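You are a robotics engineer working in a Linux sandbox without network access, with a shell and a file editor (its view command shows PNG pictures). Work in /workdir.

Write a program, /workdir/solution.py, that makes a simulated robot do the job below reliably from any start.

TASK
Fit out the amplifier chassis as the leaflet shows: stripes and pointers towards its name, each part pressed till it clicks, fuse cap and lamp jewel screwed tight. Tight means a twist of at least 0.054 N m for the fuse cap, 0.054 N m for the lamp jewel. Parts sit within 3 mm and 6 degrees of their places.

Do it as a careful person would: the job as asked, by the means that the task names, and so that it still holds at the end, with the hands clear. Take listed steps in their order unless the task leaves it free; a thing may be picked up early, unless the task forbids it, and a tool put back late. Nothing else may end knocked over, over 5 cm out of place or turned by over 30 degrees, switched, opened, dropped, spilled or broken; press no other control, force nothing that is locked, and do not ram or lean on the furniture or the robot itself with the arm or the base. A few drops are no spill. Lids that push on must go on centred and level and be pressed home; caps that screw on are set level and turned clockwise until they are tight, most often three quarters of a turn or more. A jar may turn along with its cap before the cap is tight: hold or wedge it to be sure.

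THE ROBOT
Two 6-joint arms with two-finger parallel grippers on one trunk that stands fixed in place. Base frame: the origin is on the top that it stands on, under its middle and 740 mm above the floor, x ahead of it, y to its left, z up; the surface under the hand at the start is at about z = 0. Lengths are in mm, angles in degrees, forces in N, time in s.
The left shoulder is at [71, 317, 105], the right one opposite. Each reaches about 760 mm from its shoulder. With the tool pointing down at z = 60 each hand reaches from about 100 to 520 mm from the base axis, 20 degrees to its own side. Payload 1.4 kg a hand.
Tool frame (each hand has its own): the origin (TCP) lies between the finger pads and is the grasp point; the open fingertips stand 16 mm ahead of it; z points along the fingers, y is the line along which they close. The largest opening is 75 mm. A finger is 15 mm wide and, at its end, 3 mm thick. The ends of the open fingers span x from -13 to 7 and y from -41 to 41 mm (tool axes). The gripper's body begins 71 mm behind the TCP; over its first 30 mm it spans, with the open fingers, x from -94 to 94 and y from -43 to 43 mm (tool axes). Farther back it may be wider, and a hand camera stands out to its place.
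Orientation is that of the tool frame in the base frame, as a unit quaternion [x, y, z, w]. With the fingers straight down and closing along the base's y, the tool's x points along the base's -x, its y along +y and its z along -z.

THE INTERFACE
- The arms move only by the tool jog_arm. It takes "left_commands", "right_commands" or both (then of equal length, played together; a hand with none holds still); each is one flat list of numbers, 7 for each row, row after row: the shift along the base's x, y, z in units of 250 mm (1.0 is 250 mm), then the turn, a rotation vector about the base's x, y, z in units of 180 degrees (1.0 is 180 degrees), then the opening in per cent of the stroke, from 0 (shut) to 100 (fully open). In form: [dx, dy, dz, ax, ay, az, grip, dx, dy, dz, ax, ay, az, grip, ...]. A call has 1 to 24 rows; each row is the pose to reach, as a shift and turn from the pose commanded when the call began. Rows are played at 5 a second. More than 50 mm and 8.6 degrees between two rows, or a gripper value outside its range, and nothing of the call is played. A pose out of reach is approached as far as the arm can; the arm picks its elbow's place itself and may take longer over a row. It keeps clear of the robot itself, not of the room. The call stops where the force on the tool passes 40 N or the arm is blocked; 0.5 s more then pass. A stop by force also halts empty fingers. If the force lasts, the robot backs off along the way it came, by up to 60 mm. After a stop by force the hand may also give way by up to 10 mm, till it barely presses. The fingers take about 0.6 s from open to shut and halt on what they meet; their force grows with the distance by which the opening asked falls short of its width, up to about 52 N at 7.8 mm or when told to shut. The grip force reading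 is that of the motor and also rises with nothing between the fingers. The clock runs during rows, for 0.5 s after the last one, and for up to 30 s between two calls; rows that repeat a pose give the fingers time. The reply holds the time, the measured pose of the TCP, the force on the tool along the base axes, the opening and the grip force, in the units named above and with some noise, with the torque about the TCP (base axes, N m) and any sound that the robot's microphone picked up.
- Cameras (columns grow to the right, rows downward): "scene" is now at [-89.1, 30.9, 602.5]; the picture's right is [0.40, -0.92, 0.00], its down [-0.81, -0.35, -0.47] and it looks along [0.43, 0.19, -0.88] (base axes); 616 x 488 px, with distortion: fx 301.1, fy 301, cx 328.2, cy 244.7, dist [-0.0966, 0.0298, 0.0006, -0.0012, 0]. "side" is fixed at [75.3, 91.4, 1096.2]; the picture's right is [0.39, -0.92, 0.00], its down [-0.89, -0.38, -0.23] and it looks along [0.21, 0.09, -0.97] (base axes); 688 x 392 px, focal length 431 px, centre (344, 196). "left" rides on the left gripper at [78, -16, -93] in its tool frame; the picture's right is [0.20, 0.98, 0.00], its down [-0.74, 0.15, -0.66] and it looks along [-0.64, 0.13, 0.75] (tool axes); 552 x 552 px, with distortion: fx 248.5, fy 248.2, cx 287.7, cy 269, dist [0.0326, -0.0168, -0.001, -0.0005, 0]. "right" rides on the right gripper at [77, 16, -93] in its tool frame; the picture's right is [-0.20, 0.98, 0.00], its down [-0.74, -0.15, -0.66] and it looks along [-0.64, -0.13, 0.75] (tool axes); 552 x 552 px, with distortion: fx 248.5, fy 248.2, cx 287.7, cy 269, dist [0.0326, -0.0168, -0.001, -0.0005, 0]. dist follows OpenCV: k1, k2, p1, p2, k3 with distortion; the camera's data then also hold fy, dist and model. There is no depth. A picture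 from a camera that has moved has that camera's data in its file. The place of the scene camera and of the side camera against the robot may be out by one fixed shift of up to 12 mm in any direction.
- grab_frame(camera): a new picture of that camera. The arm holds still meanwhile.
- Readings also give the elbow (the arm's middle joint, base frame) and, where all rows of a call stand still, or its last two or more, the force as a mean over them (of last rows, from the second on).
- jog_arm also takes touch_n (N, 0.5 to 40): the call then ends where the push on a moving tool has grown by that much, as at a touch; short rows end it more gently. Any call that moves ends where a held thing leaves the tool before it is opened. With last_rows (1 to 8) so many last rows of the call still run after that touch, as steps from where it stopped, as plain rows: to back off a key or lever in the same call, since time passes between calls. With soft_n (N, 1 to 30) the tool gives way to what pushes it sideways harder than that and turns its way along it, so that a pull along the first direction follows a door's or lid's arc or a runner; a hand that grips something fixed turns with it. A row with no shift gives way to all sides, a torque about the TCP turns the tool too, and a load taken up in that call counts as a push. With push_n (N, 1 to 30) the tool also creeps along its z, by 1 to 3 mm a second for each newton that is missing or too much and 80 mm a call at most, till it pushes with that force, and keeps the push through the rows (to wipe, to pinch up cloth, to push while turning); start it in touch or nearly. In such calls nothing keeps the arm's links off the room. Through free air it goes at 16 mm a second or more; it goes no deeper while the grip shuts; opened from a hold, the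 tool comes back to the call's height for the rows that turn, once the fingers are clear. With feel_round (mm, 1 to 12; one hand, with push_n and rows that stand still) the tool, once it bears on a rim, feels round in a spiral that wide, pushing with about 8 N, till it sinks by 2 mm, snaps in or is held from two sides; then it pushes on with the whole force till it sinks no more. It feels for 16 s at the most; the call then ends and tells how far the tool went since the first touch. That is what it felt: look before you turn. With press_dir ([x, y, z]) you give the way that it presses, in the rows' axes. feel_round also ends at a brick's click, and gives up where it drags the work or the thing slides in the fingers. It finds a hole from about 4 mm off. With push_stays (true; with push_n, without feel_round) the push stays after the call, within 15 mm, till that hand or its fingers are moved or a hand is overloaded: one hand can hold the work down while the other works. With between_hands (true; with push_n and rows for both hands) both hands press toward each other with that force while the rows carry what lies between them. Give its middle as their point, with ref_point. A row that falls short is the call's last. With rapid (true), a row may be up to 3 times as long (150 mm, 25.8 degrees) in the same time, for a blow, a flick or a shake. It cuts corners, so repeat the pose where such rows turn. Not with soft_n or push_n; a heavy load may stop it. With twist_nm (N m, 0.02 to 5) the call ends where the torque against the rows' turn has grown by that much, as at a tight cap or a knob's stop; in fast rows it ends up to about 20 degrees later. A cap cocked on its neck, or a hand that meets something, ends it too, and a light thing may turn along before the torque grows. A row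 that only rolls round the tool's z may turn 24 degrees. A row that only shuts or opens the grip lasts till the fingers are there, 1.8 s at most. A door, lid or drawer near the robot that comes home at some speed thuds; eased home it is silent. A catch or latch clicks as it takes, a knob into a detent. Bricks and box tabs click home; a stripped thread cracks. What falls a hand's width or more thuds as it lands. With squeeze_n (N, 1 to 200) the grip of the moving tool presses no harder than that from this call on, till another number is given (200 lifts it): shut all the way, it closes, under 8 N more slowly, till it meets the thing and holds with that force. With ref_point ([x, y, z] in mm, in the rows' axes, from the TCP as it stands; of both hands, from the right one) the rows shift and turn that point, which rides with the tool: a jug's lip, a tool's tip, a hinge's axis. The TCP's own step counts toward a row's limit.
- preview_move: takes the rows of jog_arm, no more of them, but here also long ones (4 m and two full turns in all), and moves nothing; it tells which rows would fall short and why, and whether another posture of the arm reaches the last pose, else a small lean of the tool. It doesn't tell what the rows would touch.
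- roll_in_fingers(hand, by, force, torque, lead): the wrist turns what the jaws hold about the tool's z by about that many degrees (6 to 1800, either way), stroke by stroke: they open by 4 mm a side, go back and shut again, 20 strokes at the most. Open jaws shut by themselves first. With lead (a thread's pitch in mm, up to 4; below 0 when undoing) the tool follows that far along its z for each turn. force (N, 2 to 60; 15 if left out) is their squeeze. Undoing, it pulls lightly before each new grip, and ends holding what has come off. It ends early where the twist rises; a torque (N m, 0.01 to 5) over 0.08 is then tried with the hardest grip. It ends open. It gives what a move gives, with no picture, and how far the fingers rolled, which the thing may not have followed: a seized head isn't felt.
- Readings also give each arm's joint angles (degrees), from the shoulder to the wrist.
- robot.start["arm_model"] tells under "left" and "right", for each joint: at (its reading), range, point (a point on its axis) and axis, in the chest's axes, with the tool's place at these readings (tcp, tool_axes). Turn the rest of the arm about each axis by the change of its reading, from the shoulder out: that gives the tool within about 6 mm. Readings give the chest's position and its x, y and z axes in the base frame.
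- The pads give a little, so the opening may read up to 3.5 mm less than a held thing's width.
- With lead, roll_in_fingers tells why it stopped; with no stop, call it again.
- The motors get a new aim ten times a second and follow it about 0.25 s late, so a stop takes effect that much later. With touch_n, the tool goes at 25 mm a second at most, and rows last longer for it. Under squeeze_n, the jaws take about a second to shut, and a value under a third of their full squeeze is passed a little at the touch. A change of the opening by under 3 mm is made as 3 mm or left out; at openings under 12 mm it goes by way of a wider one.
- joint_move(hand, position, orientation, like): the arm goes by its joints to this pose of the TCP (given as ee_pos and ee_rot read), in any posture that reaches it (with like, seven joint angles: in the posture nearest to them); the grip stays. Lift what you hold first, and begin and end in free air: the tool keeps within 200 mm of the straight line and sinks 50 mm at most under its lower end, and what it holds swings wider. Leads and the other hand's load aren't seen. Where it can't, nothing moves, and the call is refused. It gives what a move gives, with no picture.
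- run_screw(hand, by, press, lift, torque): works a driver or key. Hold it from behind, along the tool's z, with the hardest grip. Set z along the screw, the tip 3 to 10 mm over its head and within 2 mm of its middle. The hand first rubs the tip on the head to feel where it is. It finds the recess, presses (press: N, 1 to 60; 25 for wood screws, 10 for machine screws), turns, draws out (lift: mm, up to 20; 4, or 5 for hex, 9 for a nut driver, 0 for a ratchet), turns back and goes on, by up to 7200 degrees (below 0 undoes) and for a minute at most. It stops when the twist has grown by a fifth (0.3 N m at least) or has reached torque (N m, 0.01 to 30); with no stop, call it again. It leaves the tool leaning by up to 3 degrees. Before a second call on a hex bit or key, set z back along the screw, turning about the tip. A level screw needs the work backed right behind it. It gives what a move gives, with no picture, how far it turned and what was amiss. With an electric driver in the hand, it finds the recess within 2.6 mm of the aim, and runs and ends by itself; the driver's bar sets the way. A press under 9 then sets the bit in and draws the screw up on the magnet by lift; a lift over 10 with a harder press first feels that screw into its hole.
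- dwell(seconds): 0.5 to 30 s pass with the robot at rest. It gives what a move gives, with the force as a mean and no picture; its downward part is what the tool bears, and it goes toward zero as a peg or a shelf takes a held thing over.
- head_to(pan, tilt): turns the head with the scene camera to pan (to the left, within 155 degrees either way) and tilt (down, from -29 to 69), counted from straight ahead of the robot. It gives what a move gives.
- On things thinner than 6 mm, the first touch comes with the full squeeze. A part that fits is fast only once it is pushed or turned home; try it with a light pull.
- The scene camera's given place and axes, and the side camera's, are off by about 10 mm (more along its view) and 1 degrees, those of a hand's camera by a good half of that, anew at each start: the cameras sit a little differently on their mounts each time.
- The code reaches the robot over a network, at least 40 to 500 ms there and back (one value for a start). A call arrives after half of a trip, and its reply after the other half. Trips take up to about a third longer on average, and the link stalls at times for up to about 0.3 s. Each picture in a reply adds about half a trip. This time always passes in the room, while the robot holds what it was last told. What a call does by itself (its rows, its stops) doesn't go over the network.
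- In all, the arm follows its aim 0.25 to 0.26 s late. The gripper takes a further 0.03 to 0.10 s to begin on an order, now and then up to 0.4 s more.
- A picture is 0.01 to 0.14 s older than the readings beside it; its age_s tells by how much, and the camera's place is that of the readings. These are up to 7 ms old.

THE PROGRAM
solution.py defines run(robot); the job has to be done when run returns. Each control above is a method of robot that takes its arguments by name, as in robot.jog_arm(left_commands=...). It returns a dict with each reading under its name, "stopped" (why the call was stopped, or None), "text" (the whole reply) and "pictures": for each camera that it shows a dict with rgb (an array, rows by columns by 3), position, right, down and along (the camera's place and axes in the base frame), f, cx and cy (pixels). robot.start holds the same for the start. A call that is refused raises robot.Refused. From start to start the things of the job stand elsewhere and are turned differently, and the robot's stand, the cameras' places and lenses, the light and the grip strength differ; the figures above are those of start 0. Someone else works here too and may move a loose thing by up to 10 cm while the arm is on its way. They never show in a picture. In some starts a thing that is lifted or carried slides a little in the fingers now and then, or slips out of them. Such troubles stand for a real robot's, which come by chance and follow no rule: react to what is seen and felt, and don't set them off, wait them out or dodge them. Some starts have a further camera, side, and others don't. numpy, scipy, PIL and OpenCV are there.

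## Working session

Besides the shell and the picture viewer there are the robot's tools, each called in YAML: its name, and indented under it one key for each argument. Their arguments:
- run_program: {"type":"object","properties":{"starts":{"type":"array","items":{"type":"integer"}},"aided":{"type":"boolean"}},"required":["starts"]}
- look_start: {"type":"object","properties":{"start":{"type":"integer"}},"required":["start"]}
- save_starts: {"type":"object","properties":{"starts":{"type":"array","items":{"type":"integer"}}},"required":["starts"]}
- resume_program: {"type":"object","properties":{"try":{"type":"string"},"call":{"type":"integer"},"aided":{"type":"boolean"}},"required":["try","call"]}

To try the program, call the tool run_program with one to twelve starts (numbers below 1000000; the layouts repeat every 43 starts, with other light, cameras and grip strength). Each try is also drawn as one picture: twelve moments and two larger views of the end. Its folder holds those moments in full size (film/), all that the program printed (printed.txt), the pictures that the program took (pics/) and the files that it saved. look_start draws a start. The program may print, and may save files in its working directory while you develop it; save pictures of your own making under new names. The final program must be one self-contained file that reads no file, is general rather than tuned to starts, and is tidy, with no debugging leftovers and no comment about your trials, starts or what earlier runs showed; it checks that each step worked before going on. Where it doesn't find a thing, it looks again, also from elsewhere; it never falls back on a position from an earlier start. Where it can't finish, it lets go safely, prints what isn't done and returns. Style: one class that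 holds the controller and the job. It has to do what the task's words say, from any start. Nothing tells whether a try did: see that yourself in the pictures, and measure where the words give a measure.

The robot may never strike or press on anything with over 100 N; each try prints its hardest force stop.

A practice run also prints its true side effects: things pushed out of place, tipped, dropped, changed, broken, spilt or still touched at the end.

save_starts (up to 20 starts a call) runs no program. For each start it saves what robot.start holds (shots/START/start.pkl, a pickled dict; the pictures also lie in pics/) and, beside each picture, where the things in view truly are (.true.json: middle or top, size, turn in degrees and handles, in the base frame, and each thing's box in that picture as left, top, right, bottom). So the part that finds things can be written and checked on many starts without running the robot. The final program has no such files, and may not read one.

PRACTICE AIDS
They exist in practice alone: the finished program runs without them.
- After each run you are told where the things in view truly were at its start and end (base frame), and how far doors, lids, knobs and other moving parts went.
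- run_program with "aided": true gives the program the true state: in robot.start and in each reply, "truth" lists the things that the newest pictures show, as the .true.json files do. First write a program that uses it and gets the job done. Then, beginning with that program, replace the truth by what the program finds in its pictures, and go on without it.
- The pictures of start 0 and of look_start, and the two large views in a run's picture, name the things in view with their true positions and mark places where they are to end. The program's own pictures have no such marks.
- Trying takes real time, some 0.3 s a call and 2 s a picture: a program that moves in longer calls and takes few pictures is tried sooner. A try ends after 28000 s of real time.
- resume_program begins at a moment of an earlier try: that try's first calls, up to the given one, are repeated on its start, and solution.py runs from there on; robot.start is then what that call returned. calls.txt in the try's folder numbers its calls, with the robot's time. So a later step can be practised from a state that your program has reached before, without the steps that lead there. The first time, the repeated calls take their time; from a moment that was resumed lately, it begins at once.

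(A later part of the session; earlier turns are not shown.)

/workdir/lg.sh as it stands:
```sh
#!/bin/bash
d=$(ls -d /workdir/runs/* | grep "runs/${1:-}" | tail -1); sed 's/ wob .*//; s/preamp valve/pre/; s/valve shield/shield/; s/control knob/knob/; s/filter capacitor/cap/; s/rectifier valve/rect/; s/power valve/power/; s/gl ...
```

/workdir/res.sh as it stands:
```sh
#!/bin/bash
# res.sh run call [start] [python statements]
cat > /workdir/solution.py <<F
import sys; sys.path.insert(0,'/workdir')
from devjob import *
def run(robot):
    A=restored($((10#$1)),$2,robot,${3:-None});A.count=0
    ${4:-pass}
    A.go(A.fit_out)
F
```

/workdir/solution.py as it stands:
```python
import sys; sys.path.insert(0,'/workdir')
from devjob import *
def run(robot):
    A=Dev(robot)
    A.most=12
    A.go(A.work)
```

run_program:
  starts: [122,123,124,125,126,127]
  aided: true

```text
start 122: the program ran to its end; ended at 1998 s after 876 calls; force stops 0; side effects: none; picture: runs/059_start122/film.png
truly, at the start (base frame, mm): filter capacitor middle [340.0, 674.0, 21.0], turned 102.0 degrees; filter capacitor middle [340.0, 480.0, 44.0], turned -80.0 degrees; rectifier valve middle [417.0, 640.0, 56.0], turned -83.0 degrees; power valve middle [417.0, 560.0, 51.0], turned -97.0 degrees; power valve middle [417.0, 480.0, 51.0], turned -95.0 degrees; preamp valve middle [263.0, 640.0, 38.0], turned -81.0 degrees; preamp valve middle [263.0, 560.0, 38.0], turned -102.0 degrees; preamp valve middle [263.0, 480.0, 38.0], turned -82.0 degrees; valve shield middle [417.0, 20.0, 37.0], turned -83.0 degrees; valve shield middle [417.0, -60.0, 37.0], turned -91.0 degrees; valve shield middle [417.0, -140.0, 37.0], turned -95.0 degrees; control knob middle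 [340.0, 20.0, 15.0], turned -95.0 degrees; control knob middle [340.0, -60.0, 15.0], turned -96.0 degrees; control knob middle [340.0, -140.0, 15.0], turned -91.0 degrees; fuse cap middle [263.0, -60.0, 18.0], turned -90.0 degrees; lamp jewel middle [263.0, -140.0, 15.0], turned -90.0 degrees
truly, at the end (base frame, mm): filter capacitor middle [412.0, 281.0, 87.0], turned -90.0 degrees; filter capacitor middle [411.0, 219.0, 87.0], turned -90.0 degrees; rectifier valve middle [340.0, 358.0, 99.0], turned -91.0 degrees; power valve middle [340.0, 290.0, 94.0], turned -90.0 degrees; power valve middle [340.0, 222.0, 94.0], turned -90.0 degrees; preamp valve middle [270.0, 372.0, 81.0], turned -89.0 degrees; preamp valve middle [270.0, 320.0, 81.0], turned -89.0 degrees; preamp valve middle [270.0, 268.0, 81.0], turned -92.0 degrees; valve shield middle [270.0, 372.0, 80.0], turned -53.0 degrees; valve shield middle [270.0, 320.0, 80.0], turned -100.0 degrees; valve shield middle [270.0, 268.0, 80.0], turned 75.0 degrees; control knob middle [270.0, 218.0, 60.0], turned -89.0 degrees; control knob middle [270.0, 172.0, 60.0], turned -89.0 degrees; control knob middle [270.0, 126.0, 60.0], turned -91.0 degrees; fuse cap middle [336.0, 167.0, 75.0], turned -60.0 degrees; lamp jewel middle [324.0, 122.0, 61.0], turned 91.0 degrees
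the chassis is fitted out
done 17

start 123: the program ran to its end; ended at 1996 s after 912 calls; force stops 0; side effects: none; picture: runs/059_start123/film.png
truly, at the start (base frame, mm): filter capacitor middle [290.0, 590.0, 44.0], turned -87.0 degrees; filter capacitor middle [290.0, 430.0, 44.0], turned -80.0 degrees; rectifier valve middle [362.0, 624.0, 23.0], turned -76.0 degrees; power valve middle [367.0, 510.0, 51.0], turned -97.0 degrees; power valve middle [367.0, 430.0, 51.0], turned -95.0 degrees; preamp valve middle [213.0, 590.0, 38.0], turned -81.0 degrees; preamp valve middle [213.0, 510.0, 38.0], turned -102.0 degrees; preamp valve middle [213.0, 430.0, 38.0], turned -82.0 degrees; valve shield middle [367.0, -30.0, 37.0], turned -83.0 degrees; valve shield middle [367.0, -110.0, 37.0], turned -91.0 degrees; valve shield middle [367.0, -190.0, 37.0], turned -95.0 degrees; control knob middle [290.0, -30.0, 15.0], turned -95.0 degrees; control knob middle [290.0, -110.0, 15.0], turned -96.0 degrees; control knob middle [290.0, -190.0, 15.0], turned -91.0 degrees; fuse cap middle [213.0, -110.0, 18.0], turned -90.0 degrees; lamp jewel middle [213.0, -190.0, 15.0], turned -90.0 degrees
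truly, at the end (base frame, mm): filter capacitor middle [362.0, 231.0, 87.0], turned -90.0 degrees; filter capacitor middle [362.0, 169.0, 87.0], turned -90.0 degrees; rectifier valve middle [290.0, 308.0, 99.0], turned -91.0 degrees; power valve middle [290.0, 240.0, 94.0], turned -89.0 degrees; power valve middle [289.0, 172.0, 94.0], turned -90.0 degrees; preamp valve middle [220.0, 218.0, 81.0], turned -91.0 degrees; preamp valve middle [220.0, 270.0, 81.0], turned -90.0 degrees; preamp valve middle [220.0, 322.0, 81.0], turned -90.0 degrees; valve shield middle [220.0, 322.0, 80.0], turned -2.0 degrees; valve shield middle [220.0, 270.0, 80.0], turned -100.0 degrees; valve shield middle [220.0, 218.0, 80.0], turned -114.0 degrees; control knob middle [220.0, 168.0, 60.0], turned -90.0 degrees; control knob middle [220.0, 122.0, 60.0], turned -90.0 degrees; control knob middle [220.0, 76.0, 60.0], turned -91.0 degrees; fuse cap middle [286.0, 117.0, 75.0], turned -60.0 degrees; lamp jewel middle [274.0, 72.0, 61.0], turned 102.0 degrees
a lamp jewel is not where it was
the chassis is fitted out
done 17

start 124: the program ran to its end; ended at 1811 s after 796 calls; force stops 0; side effects: none; picture: runs/059_start124/film.png
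truly, at the start (base frame, mm): filter capacitor middle [340.0, 640.0, 44.0], turned -87.0 degrees; filter capacitor middle [340.0, 480.0, 44.0], turned -80.0 degrees; rectifier valve middle [417.0, 640.0, 56.0], turned -83.0 degrees; power valve middle [417.0, 560.0, 51.0], turned -97.0 degrees; power valve middle [417.0, 480.0, 51.0], turned -95.0 degrees; preamp valve middle [263.0, 640.0, 38.0], turned -81.0 degrees; preamp valve middle [263.0, 560.0, 38.0], turned -102.0 degrees; preamp valve middle [263.0, 480.0, 38.0], turned -82.0 degrees; valve shield middle [417.0, 20.0, 37.0], turned -83.0 degrees; valve shield middle [417.0, -60.0, 37.0], turned -91.0 degrees; valve shield middle [417.0, -140.0, 37.0], turned -95.0 degrees; control knob middle [340.0, 20.0, 15.0], turned -95.0 degrees; control knob middle [340.0, -60.0, 15.0], turned -96.0 degrees; control knob middle [340.0, -140.0, 15.0], turned -91.0 degrees; fuse cap middle [263.0, -60.0, 18.0], turned -90.0 degrees; lamp jewel middle [263.0, -140.0, 15.0], turned -90.0 degrees
truly, at the end (base frame, mm): filter capacitor middle [411.0, 281.0, 87.0], turned -89.0 degrees; filter capacitor middle [412.0, 219.0, 87.0], turned -89.0 degrees; rectifier valve middle [340.0, 358.0, 99.0], turned -90.0 degrees; power valve middle [340.0, 290.0, 94.0], turned -89.0 degrees; power valve middle [340.0, 222.0, 94.0], turned -90.0 degrees; preamp valve middle [270.0, 372.0, 81.0], turned -89.0 degrees; preamp valve middle [270.0, 320.0, 81.0], turned -89.0 degrees; preamp valve middle [270.0, 268.0, 81.0], turned -90.0 degrees; valve shield middle [270.0, 372.0, 80.0], turned -13.0 degrees; valve shield middle [270.0, 320.0, 80.0], turned -100.0 degrees; valve shield middle [270.0, 268.0, 80.0], turned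 -26.0 degrees; control knob middle [270.0, 218.0, 60.0], turned -90.0 degrees; control knob middle [270.0, 172.0, 60.0], turned -90.0 degrees; control knob middle [270.0, 126.0, 60.0], turned -91.0 degrees; fuse cap middle [336.0, 167.0, 75.0], turned -71.0 degrees; lamp jewel middle [324.0, 122.0, 61.0], turned -50.0 degrees
the chassis is fitted out
done 17

start 125: the program ran to its end; ended at 2007 s after 875 calls; force stops 0; side effects: none; picture: runs/059_start125/film.png
truly, at the start (base frame, mm): filter capacitor middle [340.0, 590.0, 44.0], turned -87.0 degrees; filter capacitor middle [340.0, 430.0, 44.0], turned -80.0 degrees; rectifier valve middle [413.0, 623.0, 23.0], turned 124.0 degrees; power valve middle [417.0, 510.0, 51.0], turned -97.0 degrees; power valve middle [417.0, 430.0, 51.0], turned -95.0 degrees; preamp valve middle [263.0, 590.0, 38.0], turned -81.0 degrees; preamp valve middle [263.0, 510.0, 38.0], turned -102.0 degrees; preamp valve middle [263.0, 430.0, 38.0], turned -82.0 degrees; valve shield middle [417.0, -30.0, 37.0], turned -83.0 degrees; valve shield middle [417.0, -110.0, 37.0], turned -91.0 degrees; valve shield middle [417.0, -190.0, 37.0], turned -95.0 degrees; control knob middle [340.0, -30.0, 15.0], turned -95.0 degrees; control knob middle [340.0, -110.0, 15.0], turned -96.0 degrees; control knob middle [340.0, -190.0, 15.0], turned -91.0 degrees; fuse cap middle [263.0, -110.0, 18.0], turned -90.0 degrees; lamp jewel middle [263.0, -190.0, 15.0], turned -90.0 degrees
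truly, at the end (base frame, mm): filter capacitor middle [412.0, 169.0, 87.0], turned -90.0 degrees; filter capacitor middle [412.0, 231.0, 87.0], turned -90.0 degrees; rectifier valve middle [340.0, 308.0, 99.0], turned -91.0 degrees; power valve middle [340.0, 240.0, 94.0], turned -89.0 degrees; power valve middle [340.0, 172.0, 94.0], turned -90.0 degrees; preamp valve middle [270.0, 218.0, 81.0], turned -91.0 degrees; preamp valve middle [270.0, 322.0, 81.0], turned -90.0 degrees; preamp valve middle [270.0, 270.0, 81.0], turned -88.0 degrees; valve shield middle [270.0, 322.0, 80.0], turned -2.0 degrees; valve shield middle [270.0, 270.0, 80.0], turned -110.0 degrees; valve shield middle [270.0, 218.0, 80.0], turned -35.0 degrees; control knob middle [270.0, 168.0, 60.0], turned -91.0 degrees; control knob middle [270.0, 122.0, 60.0], turned -90.0 degrees; control knob middle [270.0, 76.0, 60.0], turned -89.0 degrees; fuse cap middle [336.0, 117.0, 75.0], turned 93.0 degrees; lamp jewel middle [324.0, 72.0, 61.0], turned -40.0 degrees
the chassis is fitted out
done 17

start 126: the program ran to its end; ended at 1962 s after 844 calls; force stops 0; side effects: none; picture: runs/059_start126/film.png
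truly, at the start (base frame, mm): filter capacitor middle [340.0, 590.0, 44.0], turned -87.0 degrees; filter capacitor middle [340.0, 430.0, 44.0], turned -80.0 degrees; rectifier valve middle [398.0, 626.0, 24.0], turned 83.0 degrees; power valve middle [417.0, 510.0, 51.0], turned -97.0 degrees; power valve middle [417.0, 430.0, 51.0], turned -95.0 degrees; preamp valve middle [263.0, 590.0, 38.0], turned -81.0 degrees; preamp valve middle [263.0, 510.0, 38.0], turned -102.0 degrees; preamp valve middle [263.0, 430.0, 38.0], turned -82.0 degrees; valve shield middle [420.0, -33.0, 37.0], turned -83.0 degrees; valve shield middle [419.0, -113.0, 37.0], turned -91.0 degrees; valve shield middle [419.0, -193.0, 37.0], turned -95.0 degrees; control knob middle [343.0, -32.0, 15.0], turned -96.0 degrees; control knob middle [342.0, -112.0, 15.0], turned -96.0 degrees; control knob middle [342.0, -192.0, 15.0], turned -92.0 degrees; fuse cap middle [265.0, -111.0, 18.0], turned -90.0 degrees; lamp jewel middle [265.0, -191.0, 15.0], turned -90.0 degrees
truly, at the end (base frame, mm): filter capacitor middle [412.0, 231.0, 87.0], turned -90.0 degrees; filter capacitor middle [412.0, 169.0, 87.0], turned -89.0 degrees; rectifier valve middle [340.0, 308.0, 99.0], turned -90.0 degrees; power valve middle [340.0, 240.0, 94.0], turned -88.0 degrees; power valve middle [340.0, 172.0, 94.0], turned -89.0 degrees; preamp valve middle [270.0, 270.0, 81.0], turned -88.0 degrees; preamp valve middle [270.0, 218.0, 81.0], turned -91.0 degrees; valve shield middle [270.0, 322.0, 80.0], turned -122.0 degrees; valve shield middle [270.0, 270.0, 80.0], turned -110.0 degrees; valve shield middle [270.0, 218.0, 80.0], turned -56.0 degrees; control knob middle [270.0, 168.0, 60.0], turned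 -89.0 degrees; control knob middle [270.0, 122.0, 60.0], turned -92.0 degrees; control knob middle [270.0, 76.0, 60.0], turned -92.0 degrees; fuse cap middle [336.0, 117.0, 75.0], turned -69.0 degrees; lamp jewel middle [324.0, 72.0, 61.0], turned -48.0 degrees; valve tray middle [340.0, 510.0, 10.0], turned -90.0 degrees
the chassis is fitted out
done 17

start 127: the program ran to its end; ended at 2285 s after 892 calls; force stops 0; side effects: none; picture: runs/059_start127/film.png
truly, at the start (base frame, mm): glass fuse middle [263.0, -80.0, 21.0], turned -90.0 degrees; filter capacitor middle [340.0, 540.0, 44.0], turned -87.0 degrees; filter capacitor middle [340.0, 380.0, 44.0], turned -80.0 degrees; rectifier valve middle [432.0, 570.0, 24.0], turned -105.0 degrees; power valve middle [417.0, 460.0, 51.0], turned -97.0 degrees; power valve middle [417.0, 380.0, 51.0], turned -95.0 degrees; preamp valve middle [263.0, 540.0, 38.0], turned -81.0 degrees; preamp valve middle [263.0, 460.0, 38.0], turned -102.0 degrees; preamp valve middle [263.0, 380.0, 38.0], turned -82.0 degrees; valve shield middle [417.0, -80.0, 37.0], turned -83.0 degrees; valve shield middle [417.0, -160.0, 37.0], turned -91.0 degrees; valve shield middle [417.0, -240.0, 37.0], turned -95.0 degrees; control knob middle [340.0, -80.0, 15.0], turned -95.0 degrees; control knob middle [340.0, -160.0, 15.0], turned -96.0 degrees; control knob middle [340.0, -240.0, 15.0], turned -91.0 degrees; fuse cap middle [263.0, -160.0, 18.0], turned -90.0 degrees
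truly, at the end (base frame, mm): filter capacitor middle [412.0, 119.0, 87.0], turned -90.0 degrees; filter capacitor middle [412.0, 181.0, 87.0], turned -90.0 degrees; rectifier valve middle [340.0, 258.0, 99.0], turned -91.0 degrees; power valve middle [340.0, 190.0, 94.0], turned -89.0 degrees; power valve middle [341.0, 122.0, 94.0], turned -90.0 degrees; preamp valve middle [270.0, 168.0, 81.0], turned -90.0 degrees; preamp valve middle [270.0, 272.0, 81.0], turned -92.0 degrees; preamp valve middle [270.0, 220.0, 81.0], turned -89.0 degrees; valve shield middle [270.0, 272.0, 80.0], turned -13.0 degrees; valve shield middle [270.0, 220.0, 80.0], turned -51.0 degrees; valve shield middle [270.0, 168.0, 80.0], turned -60.0 degrees; control knob middle [270.0, 118.0, 60.0], turned -89.0 degrees; control knob middle [270.0, 72.0, 60.0], turned -90.0 degrees; control knob middle [270.0, 26.0, 60.0], turned -89.0 degrees; fuse cap middle [336.0, 67.0, 75.0], turned 91.0 degrees; lamp jewel middle [324.0, 22.0, 61.0], turned -140.0 degrees
the chassis is fitted out
done 17
```

```bash
cd /workdir; cat runs/059*/log.txt | grep " lean " | sed 's/[][]//g' | awk '{d=sqrt($4*$4+$5*$5); h[int(d*2)]++; if ($6!="") print} END {for (k=0;k<12;k++) printf "%.1f:%d ",k/2,h[k]; print ""}'; grep -h "SETBACK\|CRASH\|heard" runs/059*/log.txt | sed 's/^ *[0-9]* *[0-9]*s *//' | sort | uniq -c; grep -h "stroke" runs/059_start127/log.txt | cut -c1-110 | tail -24; sed -n 1,64p src/c_math.py | head -5
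```

```text
0.0:25 0.5:18 1.0:4 1.5:1 2.0:0 2.5:0 3.0:0 3.5:0 4.0:0 4.5:0 5.0:0 5.5:0 
     84 ! heard: snap
      1 SETBACK a lamp jewel is not where it was
 577  1495s    stroke [0.0 4.0 4.0] z [-14.9 -129.6 23.5] open 21.5
 585  1514s    stroke [-1.0 3.0 2.0] z [-15.0 -129.7 22.8] open 20.9
 593  1533s    stroke [0.0 1.0 -1.0] z [-14.6 -130.0 22.9] open 21.2
 601  1552s    stroke [4.0 0.0 3.0] z [-14.9 -129.3 23.1] open 21.5
 609  1570s    stroke [7.0 1.0 1.0] z [-15.0 -129.8 22.1] open 20.9
 617  1589s    stroke [1.0 2.0 -6.0] z [-14.8 -130.2 22.8] open 21.5
 625  1608s    stroke [2.0 6.0 1.0] z [-14.9 -129.6 22.5] open 21.2
 633  1627s    stroke [0.0 -2.0 0.0] z [-14.5 -130.1 22.0] open 20.9
 641  1646s    stroke [3.0 4.0 2.0] z [-15.0 -129.7 21.0] open 21.5
 649  1665s    stroke [3.0 6.0 0.0] z [-14.8 -129.5 22.1] open 21.2
 658  1688s    stroke [-1.0 8.0 29.0] z [-15.1 -129.7 20.3] open 21.2
 666  1707s    stroke [19.0 12.0 25.0] z [-15.6 -128.2 21.5] open 21.2
 698  1792s    stroke [] z [-5.4 -87.4 68.5] open 34.5
 712  1826s    stroke [3.0 3.0 1.0 -1.0] z [-3.2 -81.7 34.8] open 20.9
 721  1848s    stroke [3.0 1.0 1.0 2.0] z [-3.2 -81.7 34.4] open 20.9
 730  1870s    stroke [0.0 2.0 -1.0 -3.0] z [-2.7 -81.2 34.3] open 21.5
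 739  1892s    stroke [1.0 2.0 -1.0 3.0] z [-3.2 -81.7 33.6] open 21.5
 748  1914s    stroke [3.0 3.0 1.0 3.0] z [-3.1 -81.3 33.3] open 21.2
 757  1936s    stroke [2.0 0.0 3.0 -1.0] z [-2.8 -81.4 33.2] open 20.9
 766  1958s    stroke [1.0 4.0 8.0 2.0] z [-3.0 -81.4 32.3] open 20.9
 775  1980s    stroke [11.0 2.0 5.0 2.0] z [-2.7 -81.5 32.5] open 21.5
 785  2006s    stroke [4.0 2.0 3.0 -1.0] z [-3.7 -82.3 33.2] open 21.5
 794  2028s    stroke [22.0 21.0 19.0 30.0] z [-4.6 -82.6 31.2] open 20.9
 803  2050s    stroke [23.0 23.0 19.0 30.0] z [-4.9 -82.4 32.0] open 21.2

# ---------------------------------------------------------------- poses


def shift(x, y, z):
```

View /workdir/runs/059_start127/film.png

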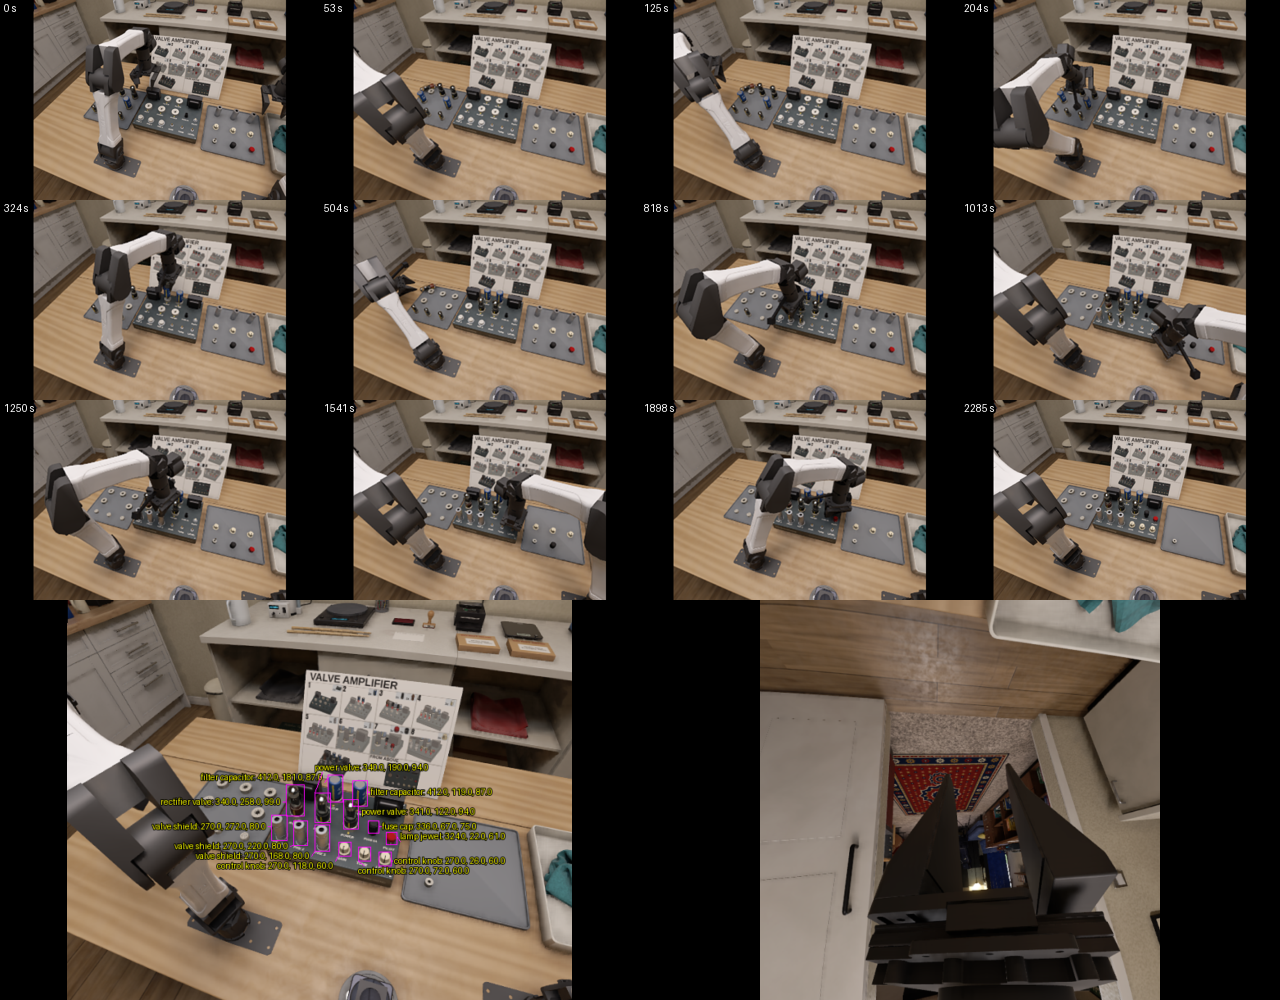

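```bash
cd /workdir && grep "=== seat 1[1-7]" runs/059_start124/log.txt; c=$(grep "=== seat 12" runs/059_start124/log.txt | head -1 | awk '{print $1}'); echo $c; ./res.sh 59 $c 124 "A.most=10;A.drops={'lamp jewel':[3],'fuse cap':[2],'control knob':[3,2]}"
```

```text
 405   930s === seat 11 glass fuse cpu 59
 430   982s === seat 12 lamp jewel cpu 61
 455  1035s === seat 12 lamp jewel cpu 63
 560  1273s === seat 12 lamp jewel cpu 64
 584  1323s === seat 12 lamp jewel cpu 66
 682  1547s === seat 14 control knob cpu 67
 708  1605s === seat 15 control knob cpu 70
 738  1676s === seat 16 control knob cpu 72
 765  1736s === seat 16 control knob cpu 75
430
```

resume_program:
  try: "059_start124"
  call: 430
  aided: true

```text
start 124: the program ran to its end; ended at 2085 s after 486 calls; force stops 0; side effects: none; picture: runs/060_start124/film.png
truly, at the start (base frame, mm): filter capacitor middle [340.0, 640.0, 44.0], turned -87.0 degrees; filter capacitor middle [340.0, 480.0, 44.0], turned -80.0 degrees; rectifier valve middle [417.0, 640.0, 56.0], turned -83.0 degrees; power valve middle [417.0, 560.0, 51.0], turned -97.0 degrees; power valve middle [417.0, 480.0, 51.0], turned -95.0 degrees; preamp valve middle [263.0, 640.0, 38.0], turned -81.0 degrees; preamp valve middle [263.0, 560.0, 38.0], turned -102.0 degrees; preamp valve middle [263.0, 480.0, 38.0], turned -82.0 degrees; valve shield middle [417.0, 20.0, 37.0], turned -83.0 degrees; valve shield middle [417.0, -60.0, 37.0], turned -91.0 degrees; valve shield middle [417.0, -140.0, 37.0], turned -95.0 degrees; control knob middle [340.0, 20.0, 15.0], turned -95.0 degrees; control knob middle [340.0, -60.0, 15.0], turned -96.0 degrees; control knob middle [340.0, -140.0, 15.0],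 turned -91.0 degrees; fuse cap middle [263.0, -60.0, 18.0], turned -90.0 degrees; lamp jewel middle [263.0, -140.0, 15.0], turned -90.0 degrees
truly, at the end (base frame, mm): filter capacitor middle [411.0, 281.0, 87.0], turned -89.0 degrees; filter capacitor middle [412.0, 219.0, 87.0], turned -89.0 degrees; rectifier valve middle [340.0, 358.0, 99.0], turned -90.0 degrees; power valve middle [340.0, 290.0, 94.0], turned -89.0 degrees; power valve middle [340.0, 222.0, 94.0], turned -90.0 degrees; preamp valve middle [270.0, 372.0, 81.0], turned -89.0 degrees; preamp valve middle [270.0, 320.0, 81.0], turned -89.0 degrees; preamp valve middle [270.0, 268.0, 81.0], turned -90.0 degrees; valve shield middle [270.0, 372.0, 80.0], turned -13.0 degrees; valve shield middle [270.0, 320.0, 80.0], turned -100.0 degrees; valve shield middle [270.0, 268.0, 80.0], turned -26.0 degrees; control knob middle [270.0, 172.0, 60.0], turned -90.0 degrees; control knob middle [270.0, 218.0, 60.0], turned -88.0 degrees; control knob middle [270.0, 126.0, 60.0], turned -89.0 degrees; fuse cap middle [336.0, 167.0, 75.0], turned -115.0 degrees; lamp jewel middle [324.0, 122.0, 61.0], turned 170.0 degrees
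dropped on purpose
dropped on purpose
dropped on purpose
dropped on purpose
done 17
```

```bash
cd /workdir && ./lg.sh 060 | grep -A5 "DROP" | cut -c1-150
```

```text
 443 1012s DROP fuse cap [-58.7 -288.7 -7]
 445 1016s SETBACK dropped on purpose
 445 1016s === seat 12 jewel cpu 1
 445 1016s LOCATE fuse cap [-59.5 -286.1 -6.5]
 455 1039s match fuse cap at [-59.1 -287.7 -44.7] yaw -0.4 | err [-0.1 0.3 -0.2] T 1 tilt 0 foot -45
 463 1055s match fuse cap at [-59.3 -289 -44.7] yaw -0.4 | err [-0.3 -1 -0.2] T 1 tilt 0 foot -45
--
 610 1393s DROP jewel [-46.8 -345.7 13.9]
 612 1397s SETBACK dropped on purpose
 612 1397s === seat 12 jewel cpu 13
 612 1397s LOCATE jewel [-46.1 -344.9 15.8]
 622 1420s match jewel at [-45.9 -347.2 -44.5] yaw 10.5 | err [0.1 -0.2 0.5] T 10 tilt 0 foot -45
 630 1435s match jewel at [-45.5 -347.3 -44.2] yaw -0.4 | err [0.5 -0.3 0.8] T 10 tilt 0 foot -45
--
 760 1738s DROP knob [23.5 -236.8 37.4]
 762 1742s SETBACK dropped on purpose
 762 1742s === seat 14 knob cpu 27
 762 1742s LOCATE knob [25.5 -237 39.4]
 770 1754s match knob at [23 -235.4 -44.5] yaw -1.5 | err [0 -0.4 0.5] T -3 tilt 0 foot -45
 778 1770s match knob at [21.8 -235.9 -44.9] yaw -0.4 | err [-1.2 -0.9 0.1] T -3 tilt 0 foot -45
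--
 790 1801s DROP knob [33.7 -239.4 8.4]
 792 1804s SETBACK dropped on purpose
 792 1804s === seat 14 knob cpu 38
 792 1804s LOCATE knob [35.2 -239.7 11.7]
 800 1817s match knob at [32.7 -238.1 -44.5] yaw -0.4 | err [0.7 -0.1 0.5] T -2 tilt 0 foot -45
 808 1835s match knob at [32.5 -238.1 -44.5] yaw -0.4 | err [0.5 -0.1 0.5] T -2 tilt 0 foot -45
```

```bash
cd /workdir && ./res.sh 59 405 124 "A.most=6;A.stop_after=11;A.drops={'glass fuse':[2]}"
```

```text
(no output)
```

resume_program:
  try: "059_start124"
  call: 405
  aided: true

```text
start 124: the program ran to its end; ended at 1055 s after 58 calls; force stops 0; side effects: none; picture: runs/061_start124/film.png
truly, at the start (base frame, mm): filter capacitor middle [340.0, 640.0, 44.0], turned -87.0 degrees; filter capacitor middle [340.0, 480.0, 44.0], turned -80.0 degrees; rectifier valve middle [417.0, 640.0, 56.0], turned -83.0 degrees; power valve middle [417.0, 560.0, 51.0], turned -97.0 degrees; power valve middle [417.0, 480.0, 51.0], turned -95.0 degrees; preamp valve middle [263.0, 640.0, 38.0], turned -81.0 degrees; preamp valve middle [263.0, 560.0, 38.0], turned -102.0 degrees; preamp valve middle [263.0, 480.0, 38.0], turned -82.0 degrees; valve shield middle [417.0, 20.0, 37.0], turned -83.0 degrees; valve shield middle [417.0, -60.0, 37.0], turned -91.0 degrees; valve shield middle [417.0, -140.0, 37.0], turned -95.0 degrees; control knob middle [340.0, 20.0, 15.0], turned -95.0 degrees; control knob middle [340.0, -60.0, 15.0], turned -96.0 degrees; control knob middle [340.0, -140.0, 15.0], turned -91.0 degrees; fuse cap middle [263.0, -60.0, 18.0], turned -90.0 degrees; lamp jewel middle [263.0, -140.0, 15.0], turned -90.0 degrees
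truly, at the end (base frame, mm): glass fuse middle [336.0, 167.0, 66.0], turned -29.0 degrees; filter capacitor middle [411.0, 281.0, 87.0], turned -89.0 degrees; filter capacitor middle [412.0, 219.0, 87.0], turned -89.0 degrees; rectifier valve middle [340.0, 358.0, 99.0], turned -90.0 degrees; power valve middle [340.0, 290.0, 94.0], turned -89.0 degrees; power valve middle [340.0, 222.0, 94.0], turned -90.0 degrees; preamp valve middle [270.0, 372.0, 81.0], turned -89.0 degrees; preamp valve middle [270.0, 320.0, 81.0], turned -89.0 degrees; preamp valve middle [270.0, 268.0, 81.0], turned -90.0 degrees; valve shield middle [270.0, 372.0, 80.0], turned -13.0 degrees; valve shield middle [270.0, 320.0, 80.0], turned -100.0 degrees; valve shield middle [270.0, 268.0, 80.0], turned -26.0 degrees; control knob middle [340.0, 20.0, 15.0], turned -95.0 degrees; control knob middle [340.0, -60.0, 15.0], turned -96.0 degrees; control knob middle [340.0, -140.0, 15.0], turned -91.0 degrees; fuse cap middle [263.0, -60.0, 18.0], turned -90.0 degrees
dropped on purpose
done 12
```

```bash
cd /workdir && ./lg.sh 061 | grep -A12 "DROP" | cut -c1-150; ./res.sh 59 405 124 "A.most=5;A.stop_after=11;A.drops={'glass fuse':[4]}"
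```

```text
 417 955s DROP fuse [-63.8 -229.8 20.5]
 419 959s SETBACK dropped on purpose
 419 959s === seat 11 fuse cpu 1
 419 959s LOCATE fuse [-63.3 -229.3 21]
 427 972s match fuse at [-65 -229.3 -45] yaw -0.4 | err [0 0.7 0] T -1 tilt 0 foot -45
 435 987s match fuse at [-65.6 -230.5 -45] yaw -0.4 | err [-0.6 -0.5 0] T -1 tilt 0 foot -45
 435 987s m True 0.68 0.41 fuse at [-65.5 -230.5 -45] yaw -0.4 | err [-0.5 -0.5 0] T -1 tilt 0 foot -45 marks 6
 435 987s plan fuse [-65.5 -230.5 -45] left cost 7.5 tilt 0 az -40 h 39 yaw 60 final 0.1s
 435 987s PICK left fuse at [-65.5 -230.5 -45] yaw -0.4 | err [-0.5 -0.5 0] T -1 tilt 0 foot -45
 440 1004s m True 0.56 0.40 fuse at [-64.7 -230.6 -45] yaw -0.4 | err [0.3 -0.6 0] T -1 tilt 0 foot -45 marks 0
 443 1010s m True 0.54 0.29 fuse at [-64.7 -229.9 -45] yaw -0.4 | err [0.3 0.1 0] T -1 tilt 0 foot -45 marks 0
 446 1016s opening 5.3
 446 1016s PUT [-4 -83 0] yaw 60
```

resume_program:
  try: "059_start124"
  call: 405
  aided: true

```text
start 124: the program ran to its end; ended at 1182 s after 112 calls; force stops 0; side effects: none; picture: runs/062_start124/film.png
truly, at the start (base frame, mm): filter capacitor middle [340.0, 640.0, 44.0], turned -87.0 degrees; filter capacitor middle [340.0, 480.0, 44.0], turned -80.0 degrees; rectifier valve middle [417.0, 640.0, 56.0], turned -83.0 degrees; power valve middle [417.0, 560.0, 51.0], turned -97.0 degrees; power valve middle [417.0, 480.0, 51.0], turned -95.0 degrees; preamp valve middle [263.0, 640.0, 38.0], turned -81.0 degrees; preamp valve middle [263.0, 560.0, 38.0], turned -102.0 degrees; preamp valve middle [263.0, 480.0, 38.0], turned -82.0 degrees; valve shield middle [417.0, 20.0, 37.0], turned -83.0 degrees; valve shield middle [417.0, -60.0, 37.0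], turned -91.0 degrees; valve shield middle [417.0, -140.0, 37.0], turned -95.0 degrees; control knob middle [340.0, 20.0, 15.0], turned -95.0 degrees; control knob middle [340.0, -60.0, 15.0], turned -96.0 degrees; control knob middle [340.0, -140.0, 15.0], turned -91.0 degrees; fuse cap middle [263.0, -60.0, 18.0], turned -90.0 degrees; lamp jewel middle [263.0, -140.0, 15.0], turned -90.0 degrees
truly, at the end (base frame, mm): glass fuse middle [336.0, 167.0, 66.0], turned -25.0 degrees; filter capacitor middle [411.0, 281.0, 87.0], turned -89.0 degrees; filter capacitor middle [412.0, 219.0, 87.0], turned -89.0 degrees; rectifier valve middle [340.0, 358.0, 99.0], turned -90.0 degrees; power valve middle [340.0, 290.0, 94.0], turned -89.0 degrees; power valve middle [340.0, 222.0, 94.0], turned -90.0 degrees; valve shield middle [270.0, 372.0, 80.0], turned -13.0 degrees; valve shield middle [270.0, 320.0, 80.0], turned -100.0 degrees; valve shield middle [270.0, 268.0, 80.0], turned -26.0 degrees; control knob middle [340.0, 20.0, 15.0], turned -95.0 degrees; control knob middle [340.0, -60.0, 15.0], turned -96.0 degrees; control knob middle [340.0, -140.0, 15.0], turned -91.0 degrees; fuse cap middle [263.0, -60.0, 18.0], turned -90.0 degrees; lamp jewel middle [263.0, -140.0, 15.0], turned -90.0 degrees; amplifier chassis middle [340.0, 250.0, 54.0], turned -90.0 degrees; fittings tray middle [340.0, -60.0, 9.0], turned -90.0 degrees
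truly, parts that move: beech bench leaf turns from 0 (shut) to 90 (open) degrees: 90 at the start, 90 to 90 on the way, 90 at the end
dropped on purpose
done 12
```

```bash
cd /workdir && ./lg.sh 062 | grep -A50 "DROP" | cut -c1-140 | grep -v settle
```

```text
 418 959s DROP fuse [-41 -223.9 83.6]
 419 961s ! heard: thud
 420 963s SETBACK dropped on purpose
 420 963s === seat 11 fuse cpu 1
 420 963s LOCATE fuse [-41.2 -223.5 86.8]
 428 976s match fuse at [-63.3 -200.9 -42] yaw 124.4 tilt 90.1 head -52 | err [-1.5 -0.6 -0.1] T -50 tilt 90 foot -46
 437 996s match fuse at [-62.1 -198.7 -42.1] yaw -54.2 tilt 89.9 head -51 | err [0 1.9 0] T -50 tilt 90 foot -46
 437 996s plan fuse [-62.1 -198.7 -42.1] left cost 43.1 tilt 80 az 0 h 29 yaw 0 via [-25.7 -91.8 2.9] 3.2s
 437 996s PICK left fuse at [-62.1 -198.7 -42.1] yaw -54.2 tilt 89.9 head -51 | err [0 1.9 0] T -50 tilt 90 foot -46
 442 1020s m True 0.75 0.76 fuse at [-61.8 -200.9 -42.6] yaw 129.8 tilt 90.3 head -50 | err [0.5 -0.1 -0.7] T -50 tilt 90 foot -46 marks 0
 445 1025s m True 0.76 0.64 fuse at [-61.7 -201 -43.4] yaw 130.3 tilt 90.6 head -50 | err [0.6 -0.2 -1.6] T -50 tilt 90 foot -46 marks 0
 448 1031s opening 5.3
 448 1031s PUT [-25.7 -91.8 2.9] yaw -0
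 451 1039s held fuse at [-25.1 -90.9 26.4] yaw 75 tilt 90.1 head -150 | err [-2 -0.9 -0.7] T -149 tilt 89 foot 22 sup 0.51 0.49 apart 5.7 ma
 454 1046s held fuse at [-23.7 -91.7 11.8] yaw 28.8 tilt 102.4 head -150 | err [0.7 0.6 1.4] T -150 tilt 89 foot 3 sup 0.50 0.52 apart 5.9 S
 456 1052s lower [1.5 0 0.7] F [-0.4 0.4 2.4]
 461 1057s m True 0.54 0.48 fuse at [-23.2 -91.5 2.5] yaw 29.8 tilt 90.4 head -150 | err [0.9 0.5 1.4] T -151 tilt 90 foot -3 marks 3
 461 1057s === seat 11 fuse cpu 19
 461 1057s plan fuse [-23.2 -91.5 2.5] left cost 43.2 tilt 70 az 0 h 32 yaw 0 via [-131.7 -5.8 -47.1] 2.8s
 461 1057s PICK left fuse at [-23.2 -91.5 2.5] yaw 29.8 tilt 90.4 head -150 | err [0.9 0.5 1.4] T -151 tilt 90 foot -3
 466 1072s m True 0.51 0.83 fuse at [-23.4 -91.7 3] yaw 29.6 tilt 90 head -151 | err [0.6 0.5 1.9] T -151 tilt 90 foot -3 marks 4
 470 1081s m True 0.52 0.78 fuse at [-23.4 -91.7 2.7] yaw 29.1 tilt 90 head -151 | err [0.6 0.5 1.7] T -151 tilt 90 foot -3 marks 3
 473 1087s opening 5
 473 1087s PUT [-131.7 -5.8 -47.1] yaw -0
 476 1096s held fuse at [-130.8 -6.7 -23.2] yaw -58.3 tilt 89.9 head -120 | err [0.1 0.5 0.8] T -121 tilt 90 foot -29 sup 0.58 0.56 apart 0.
 479 1102s held fuse at [-131.6 -5.4 -43.4] yaw 42.1 tilt 90.2 head -120 | err [0.4 0.8 1.5] T -120 tilt 90 foot -49 sup 0.53 0.47 apart 2.1
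 481 1107s lower [2.2 0.6 1.3] F [-0.8 -1.2 5.4]
 486 1113s m True 0.66 0.73 fuse at [-128.9 -5.4 -47.8] yaw 59.8 tilt 90 head -121 | err [0.9 0.9 -0.8] T -121 tilt 90 foot -51 marks 3
 486 1113s === seat 11 fuse cpu 25
 486 1113s plan fuse [-128.9 -5.4 -47.8] left cost 21.4 tilt 60 az 0 h 35 yaw 20 final 0.2s
 486 1113s PICK left fuse at [-128.9 -5.4 -47.8] yaw 59.8 tilt 90 head -121 | err [0.9 0.9 -0.8] T -121 tilt 90 foot -51
 491 1124s m True 0.77 0.74 fuse at [-129.3 -6.1 -47.4] yaw -120.9 tilt 90 head -121 | err [0.5 0.2 -0.4] T -121 tilt 90 foot -51 marks 3
 494 1130s m True 0.73 0.78 fuse at [-128.7 -4.9 -47.5] yaw 59.1 tilt 90 head -121 | err [1.1 1.4 -0.5] T -121 tilt 90 foot -51 marks 3
 497 1135s m True 0.72 0.74 fuse at [-128.6 -4.5 -46.9] yaw 59.3 tilt 90 head -121 | err [1.2 1.7 0.1] T -121 tilt 90 foot -51 marks 3
 500 1141s opening 5.3
 500 1141s PUT [-4 -83 0] yaw 20
 505 1156s held fuse at [-4.5 -84.2 44.2] yaw 20.1 tilt 0.2 | err [1.5 0.9 0.2] T 64 tilt 1 foot 44 sup 0.38 0.31 apart 2.4 marks 4
 509 1166s held fuse at [-4.9 -83 24.2] yaw 19.8 tilt 0.2 | err [2.2 1 0.2] T 64 tilt 1 foot 24 sup 0.27 0.23 apart 2.1 marks 4
 512 1176s lower [2.3 -0.3 0.2] F [-0.9 1 2.7]
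 517 1181s m True 0.03 0.34 fuse at [-5.8 -83.8 0.1] yaw 20 | err [-1.8 -0.8 0.1] T 65 tilt 0 foot 0 marks 5
 517 1181s === seat 12 jewel cpu 28
 517 1181s exit
 517 1181s done 12 cpu 28
```

```bash
cd /workdir && grep "=== seat \(8\|9\|10\) " runs/059_start124/log.txt; c=$(grep "=== seat 9" runs/059_start124/log.txt | head -1 | awk '{print $1}'); ./res.sh 59 $c 124 "A.most=6;A.stop_after=10;A.drops={'valve shield':[4]}"; echo $c
```

```text
 289   648s === seat 8 valve shield cpu 45
 319   725s === seat 9 valve shield cpu 48
 350   802s === seat 10 valve shield cpu 53
 375   856s === seat 10 valve shield cpu 56
319
```

resume_program:
  try: "059_start124"
  call: 319
  aided: true

```text
start 124: the program ran to its end; ended at 980 s after 98 calls; force stops 0; side effects: none; picture: runs/063_start124/film.png
truly, at the start (base frame, mm): filter capacitor middle [340.0, 640.0, 44.0], turned -87.0 degrees; filter capacitor middle [340.0, 480.0, 44.0], turned -80.0 degrees; rectifier valve middle [417.0, 640.0, 56.0], turned -83.0 degrees; power valve middle [417.0, 560.0, 51.0], turned -97.0 degrees; power valve middle [417.0, 480.0, 51.0], turned -95.0 degrees; preamp valve middle [263.0, 640.0, 38.0], turned -81.0 degrees; preamp valve middle [263.0, 560.0, 38.0], turned -102.0 degrees; preamp valve middle [263.0, 480.0, 38.0], turned -82.0 degrees; valve shield middle [417.0, 20.0, 37.0], turned -83.0 degrees; valve shield middle [417.0, -60.0, 37.0], turned -91.0 degrees; valve shield middle [417.0, -140.0, 37.0], turned -95.0 degrees; control knob middle [340.0, 20.0, 15.0], turned -95.0 degrees; control knob middle [340.0, -60.0, 15.0], turned -96.0 degrees; control knob middle [340.0, -140.0, 15.0], turned -91.0 degrees; fuse cap middle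 [263.0, -60.0, 18.0], turned -90.0 degrees; lamp jewel middle [263.0, -140.0, 15.0], turned -90.0 degrees
truly, at the end (base frame, mm): glass fuse middle [263.0, 20.0, 21.0], turned -90.0 degrees; filter capacitor middle [411.0, 281.0, 87.0], turned -89.0 degrees; filter capacitor middle [412.0, 219.0, 87.0], turned -89.0 degrees; rectifier valve middle [340.0, 358.0, 99.0], turned -90.0 degrees; power valve middle [340.0, 290.0, 94.0], turned -89.0 degrees; power valve middle [340.0, 222.0, 94.0], turned -90.0 degrees; preamp valve middle [270.0, 372.0, 81.0], turned -89.0 degrees; preamp valve middle [270.0, 320.0, 81.0], turned -89.0 degrees; preamp valve middle [270.0, 268.0, 81.0], turned -90.0 degrees; valve shield middle [270.0, 372.0, 80.0], turned -13.0 degrees; valve shield middle [270.0, 320.0, 80.0], turned -80.0 degrees; valve shield middle [270.0, 268.0, 80.0], turned -115.0 degrees; control knob middle [340.0, 20.0, 15.0], turned -95.0 degrees; control knob middle [340.0, -60.0, 15.0], turned -96.0 degrees; control knob middle [340.0, -140.0, 15.0], turned -91.0 degrees; fuse cap middle [263.0, -60.0, 18.0], turned -90.0 degrees
dropped on purpose
done 11
```

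```bash
cd /workdir && ./lg.sh 063 | grep -A90 "DROP" | cut -c1-150 | grep -v "settle\| gap " | head -70
```

```text
 332 758s DROP shield [102.1 -242.2 43.8]
 334 761s SETBACK dropped on purpose
 334 761s === seat 9 shield cpu 4
 334 761s LOCATE shield [100.5 -241.9 43.2]
 342 774s match shield at [99.8 -241.5 -44.5] yaw -3 | err [-0.2 0.5 0.5] T -4 tilt 0 foot -45
 351 798s match shield at [99.4 -242.7 -44.7] yaw -3 | err [-0.6 -0.7 0.3] T -4 tilt 0 foot -45
 351 798s m True 0.55 0.48 shield at [99.4 -242.7 -44.7] yaw -3 | err [-0.6 -0.7 0.3] T -4 tilt 0 foot -45 marks 3
 351 798s plan shield [99.4 -242.7 -44.7] left cost 10.1 tilt 10 az -30 h 38 yaw 10 final 0.2s
 351 798s plan shield [76.7 -390.8 -45.2] right cost 16.5 tilt 20 az 0 h 51 yaw 60 via [-160 -280 -50] 1.2s
 351 798s PICK left shield at [99.4 -242.7 -44.7] yaw -3 | err [-0.6 -0.7 0.3] T -4 tilt 0 foot -45
 357 825s m True 0.54 0.40 shield at [99.6 -241.8 -45] yaw -3 | err [-0.4 0.2 0] T -4 tilt 0 foot -45 marks 0
 362 838s m True 0.20 0.38 shield at [99.5 -242 -45] yaw -3 | err [-0.5 0 0] T -4 tilt 0 foot -45 marks 0
 367 850s m True 0.18 0.37 shield at [99.5 -241.8 -45.1] yaw -3 | err [-0.5 0.2 -0.1] T -4 tilt 0 foot -45 marks 0
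 370 856s opening 26.2
 370 856s PUT [-70 70 -1.5] yaw 10
 374 867s held shield at [-69.9 71.1 84.1] yaw 10 | err [0.1 0.1 1.1] T 10 tilt 0 foot 83 sup 0.32 0.28 apart 1 marks 11
 378 877s held shield at [-70.3 70.7 64.4] yaw 10.2 tilt 0.2 | err [-0.4 0.7 0.4] T 10 tilt 0 foot 64 sup 0.33 0.29 apart 1.3 marks 10
 381 890s lower [0.4 -0.3 1.6] F [0.8 0.6 3.1]
 385 898s ! heard: snap
 386 900s press True [0.2 0.2 0.6]
 388 904s === seat 10 shield cpu 28
 388 904s plan shield [76.7 -390.8 -45.2] left cost 16.4 tilt 30 az -50 h 51 yaw 340 final 1.2s
 388 904s PICK left shield at [76.7 -390.8 -45.2] yaw 0 | err [-0.3 -0.9 -0.2] T -5 tilt 0 foot -45
 394 922s m True 0.52 0.43 shield at [76.4 -390.4 -45.2] yaw 0 | err [-0.6 -0.4 -0.2] T -5 tilt 0 foot -45 marks 0
 397 928s m True 0.52 0.43 shield at [76.1 -390.7 -45] yaw 0 | err [-0.9 -0.7 0] T -5 tilt 0 foot -45 marks 0
 400 934s opening 26.9
 400 934s PUT [-70 18 -1.5] yaw 340
 404 945s held shield at [-70.6 19 82.6] yaw -19.9 | err [-0.5 -0.1 -0.4] T -25 tilt 0 foot 83 sup 0.35 0.29 apart 0.5 marks 7
 407 952s held shield at [-70.1 18.7 63] yaw -19.7 | err [0 -0.4 -1] T -25 tilt 0 foot 63 sup 0.39 0.34 apart 0.8 marks 6
 410 964s lower [0.3 0.3 0.6] F [-0.9 -0.8 3]
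 414 973s ! heard: snap
 415 975s press True [0.2 0.9 -0.6]
 417 980s === seat 11 fuse cpu 32
 417 980s exit
 417 980s done 11 cpu 32
```

```bash
cd /workdir && ./res.sh 59 350 124 "A.most=6;A.stop_after=10;A.drops={'valve shield':[6]}"
```

```text
(no output)
```

resume_program:
  try: "059_start124"
  call: 350
  aided: true

```text
start 124: the program ran to its end; ended at 1453 s after 190 calls; force stops 0; side effects: none; picture: runs/064_start124/film.png
truly, at the start (base frame, mm): filter capacitor middle [340.0, 640.0, 44.0], turned -87.0 degrees; filter capacitor middle [340.0, 480.0, 44.0], turned -80.0 degrees; rectifier valve middle [417.0, 640.0, 56.0], turned -83.0 degrees; power valve middle [417.0, 560.0, 51.0], turned -97.0 degrees; power valve middle [417.0, 480.0, 51.0], turned -95.0 degrees; preamp valve middle [263.0, 640.0, 38.0], turned -81.0 degrees; preamp valve middle [263.0, 560.0, 38.0], turned -102.0 degrees; preamp valve middle [263.0, 480.0, 38.0], turned -82.0 degrees; valve shield middle [417.0, 20.0, 37.0], turned -83.0 degrees; valve shield middle [417.0, -60.0, 37.0], turned -91.0 degrees; valve shield middle [417.0, -140.0, 37.0], turned -95.0 degrees; control knob middle [340.0, 20.0, 15.0], turned -95.0 degrees; control knob middle [340.0, -60.0, 15.0], turned -96.0 degrees; control knob middle [340.0, -140.0, 15.0], turned -91.0 degrees; fuse cap middle [263.0, -60.0, 18.0], turned -90.0 degrees; lamp jewel middle [263.0, -140.0, 15.0], turned -90.0 degrees
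truly, at the end (base frame, mm): glass fuse middle [263.0, 20.0, 21.0], turned -90.0 degrees; filter capacitor middle [411.0, 281.0, 87.0], turned -89.0 degrees; filter capacitor middle [412.0, 219.0, 87.0], turned -89.0 degrees; rectifier valve middle [340.0, 358.0, 99.0], turned -90.0 degrees; power valve middle [340.0, 290.0, 94.0], turned -89.0 degrees; power valve middle [340.0, 222.0, 94.0], turned -90.0 degrees; preamp valve middle [270.0, 372.0, 81.0], turned -89.0 degrees; preamp valve middle [270.0, 320.0, 81.0], turned -89.0 degrees; preamp valve middle [270.0, 268.0, 81.0], turned -90.0 degrees; valve shield middle [270.0, 372.0, 80.0], turned -13.0 degrees; valve shield middle [270.0, 320.0, 80.0], turned -100.0 degrees; valve shield middle [270.0, 268.0, 80.0], turned -150.0 degrees; control knob middle [339.0, 18.0, 15.0], turned -91.0 degrees; control knob middle [340.0, -60.0, 15.0], turned -96.0 degrees; control knob middle [340.0, -140.0, 15.0], turned -91.0 degrees; fuse cap middle [263.0, -60.0, 18.0], turned -90.0 degrees
dropped on purpose
a valve shield is not to be found
done 11
```

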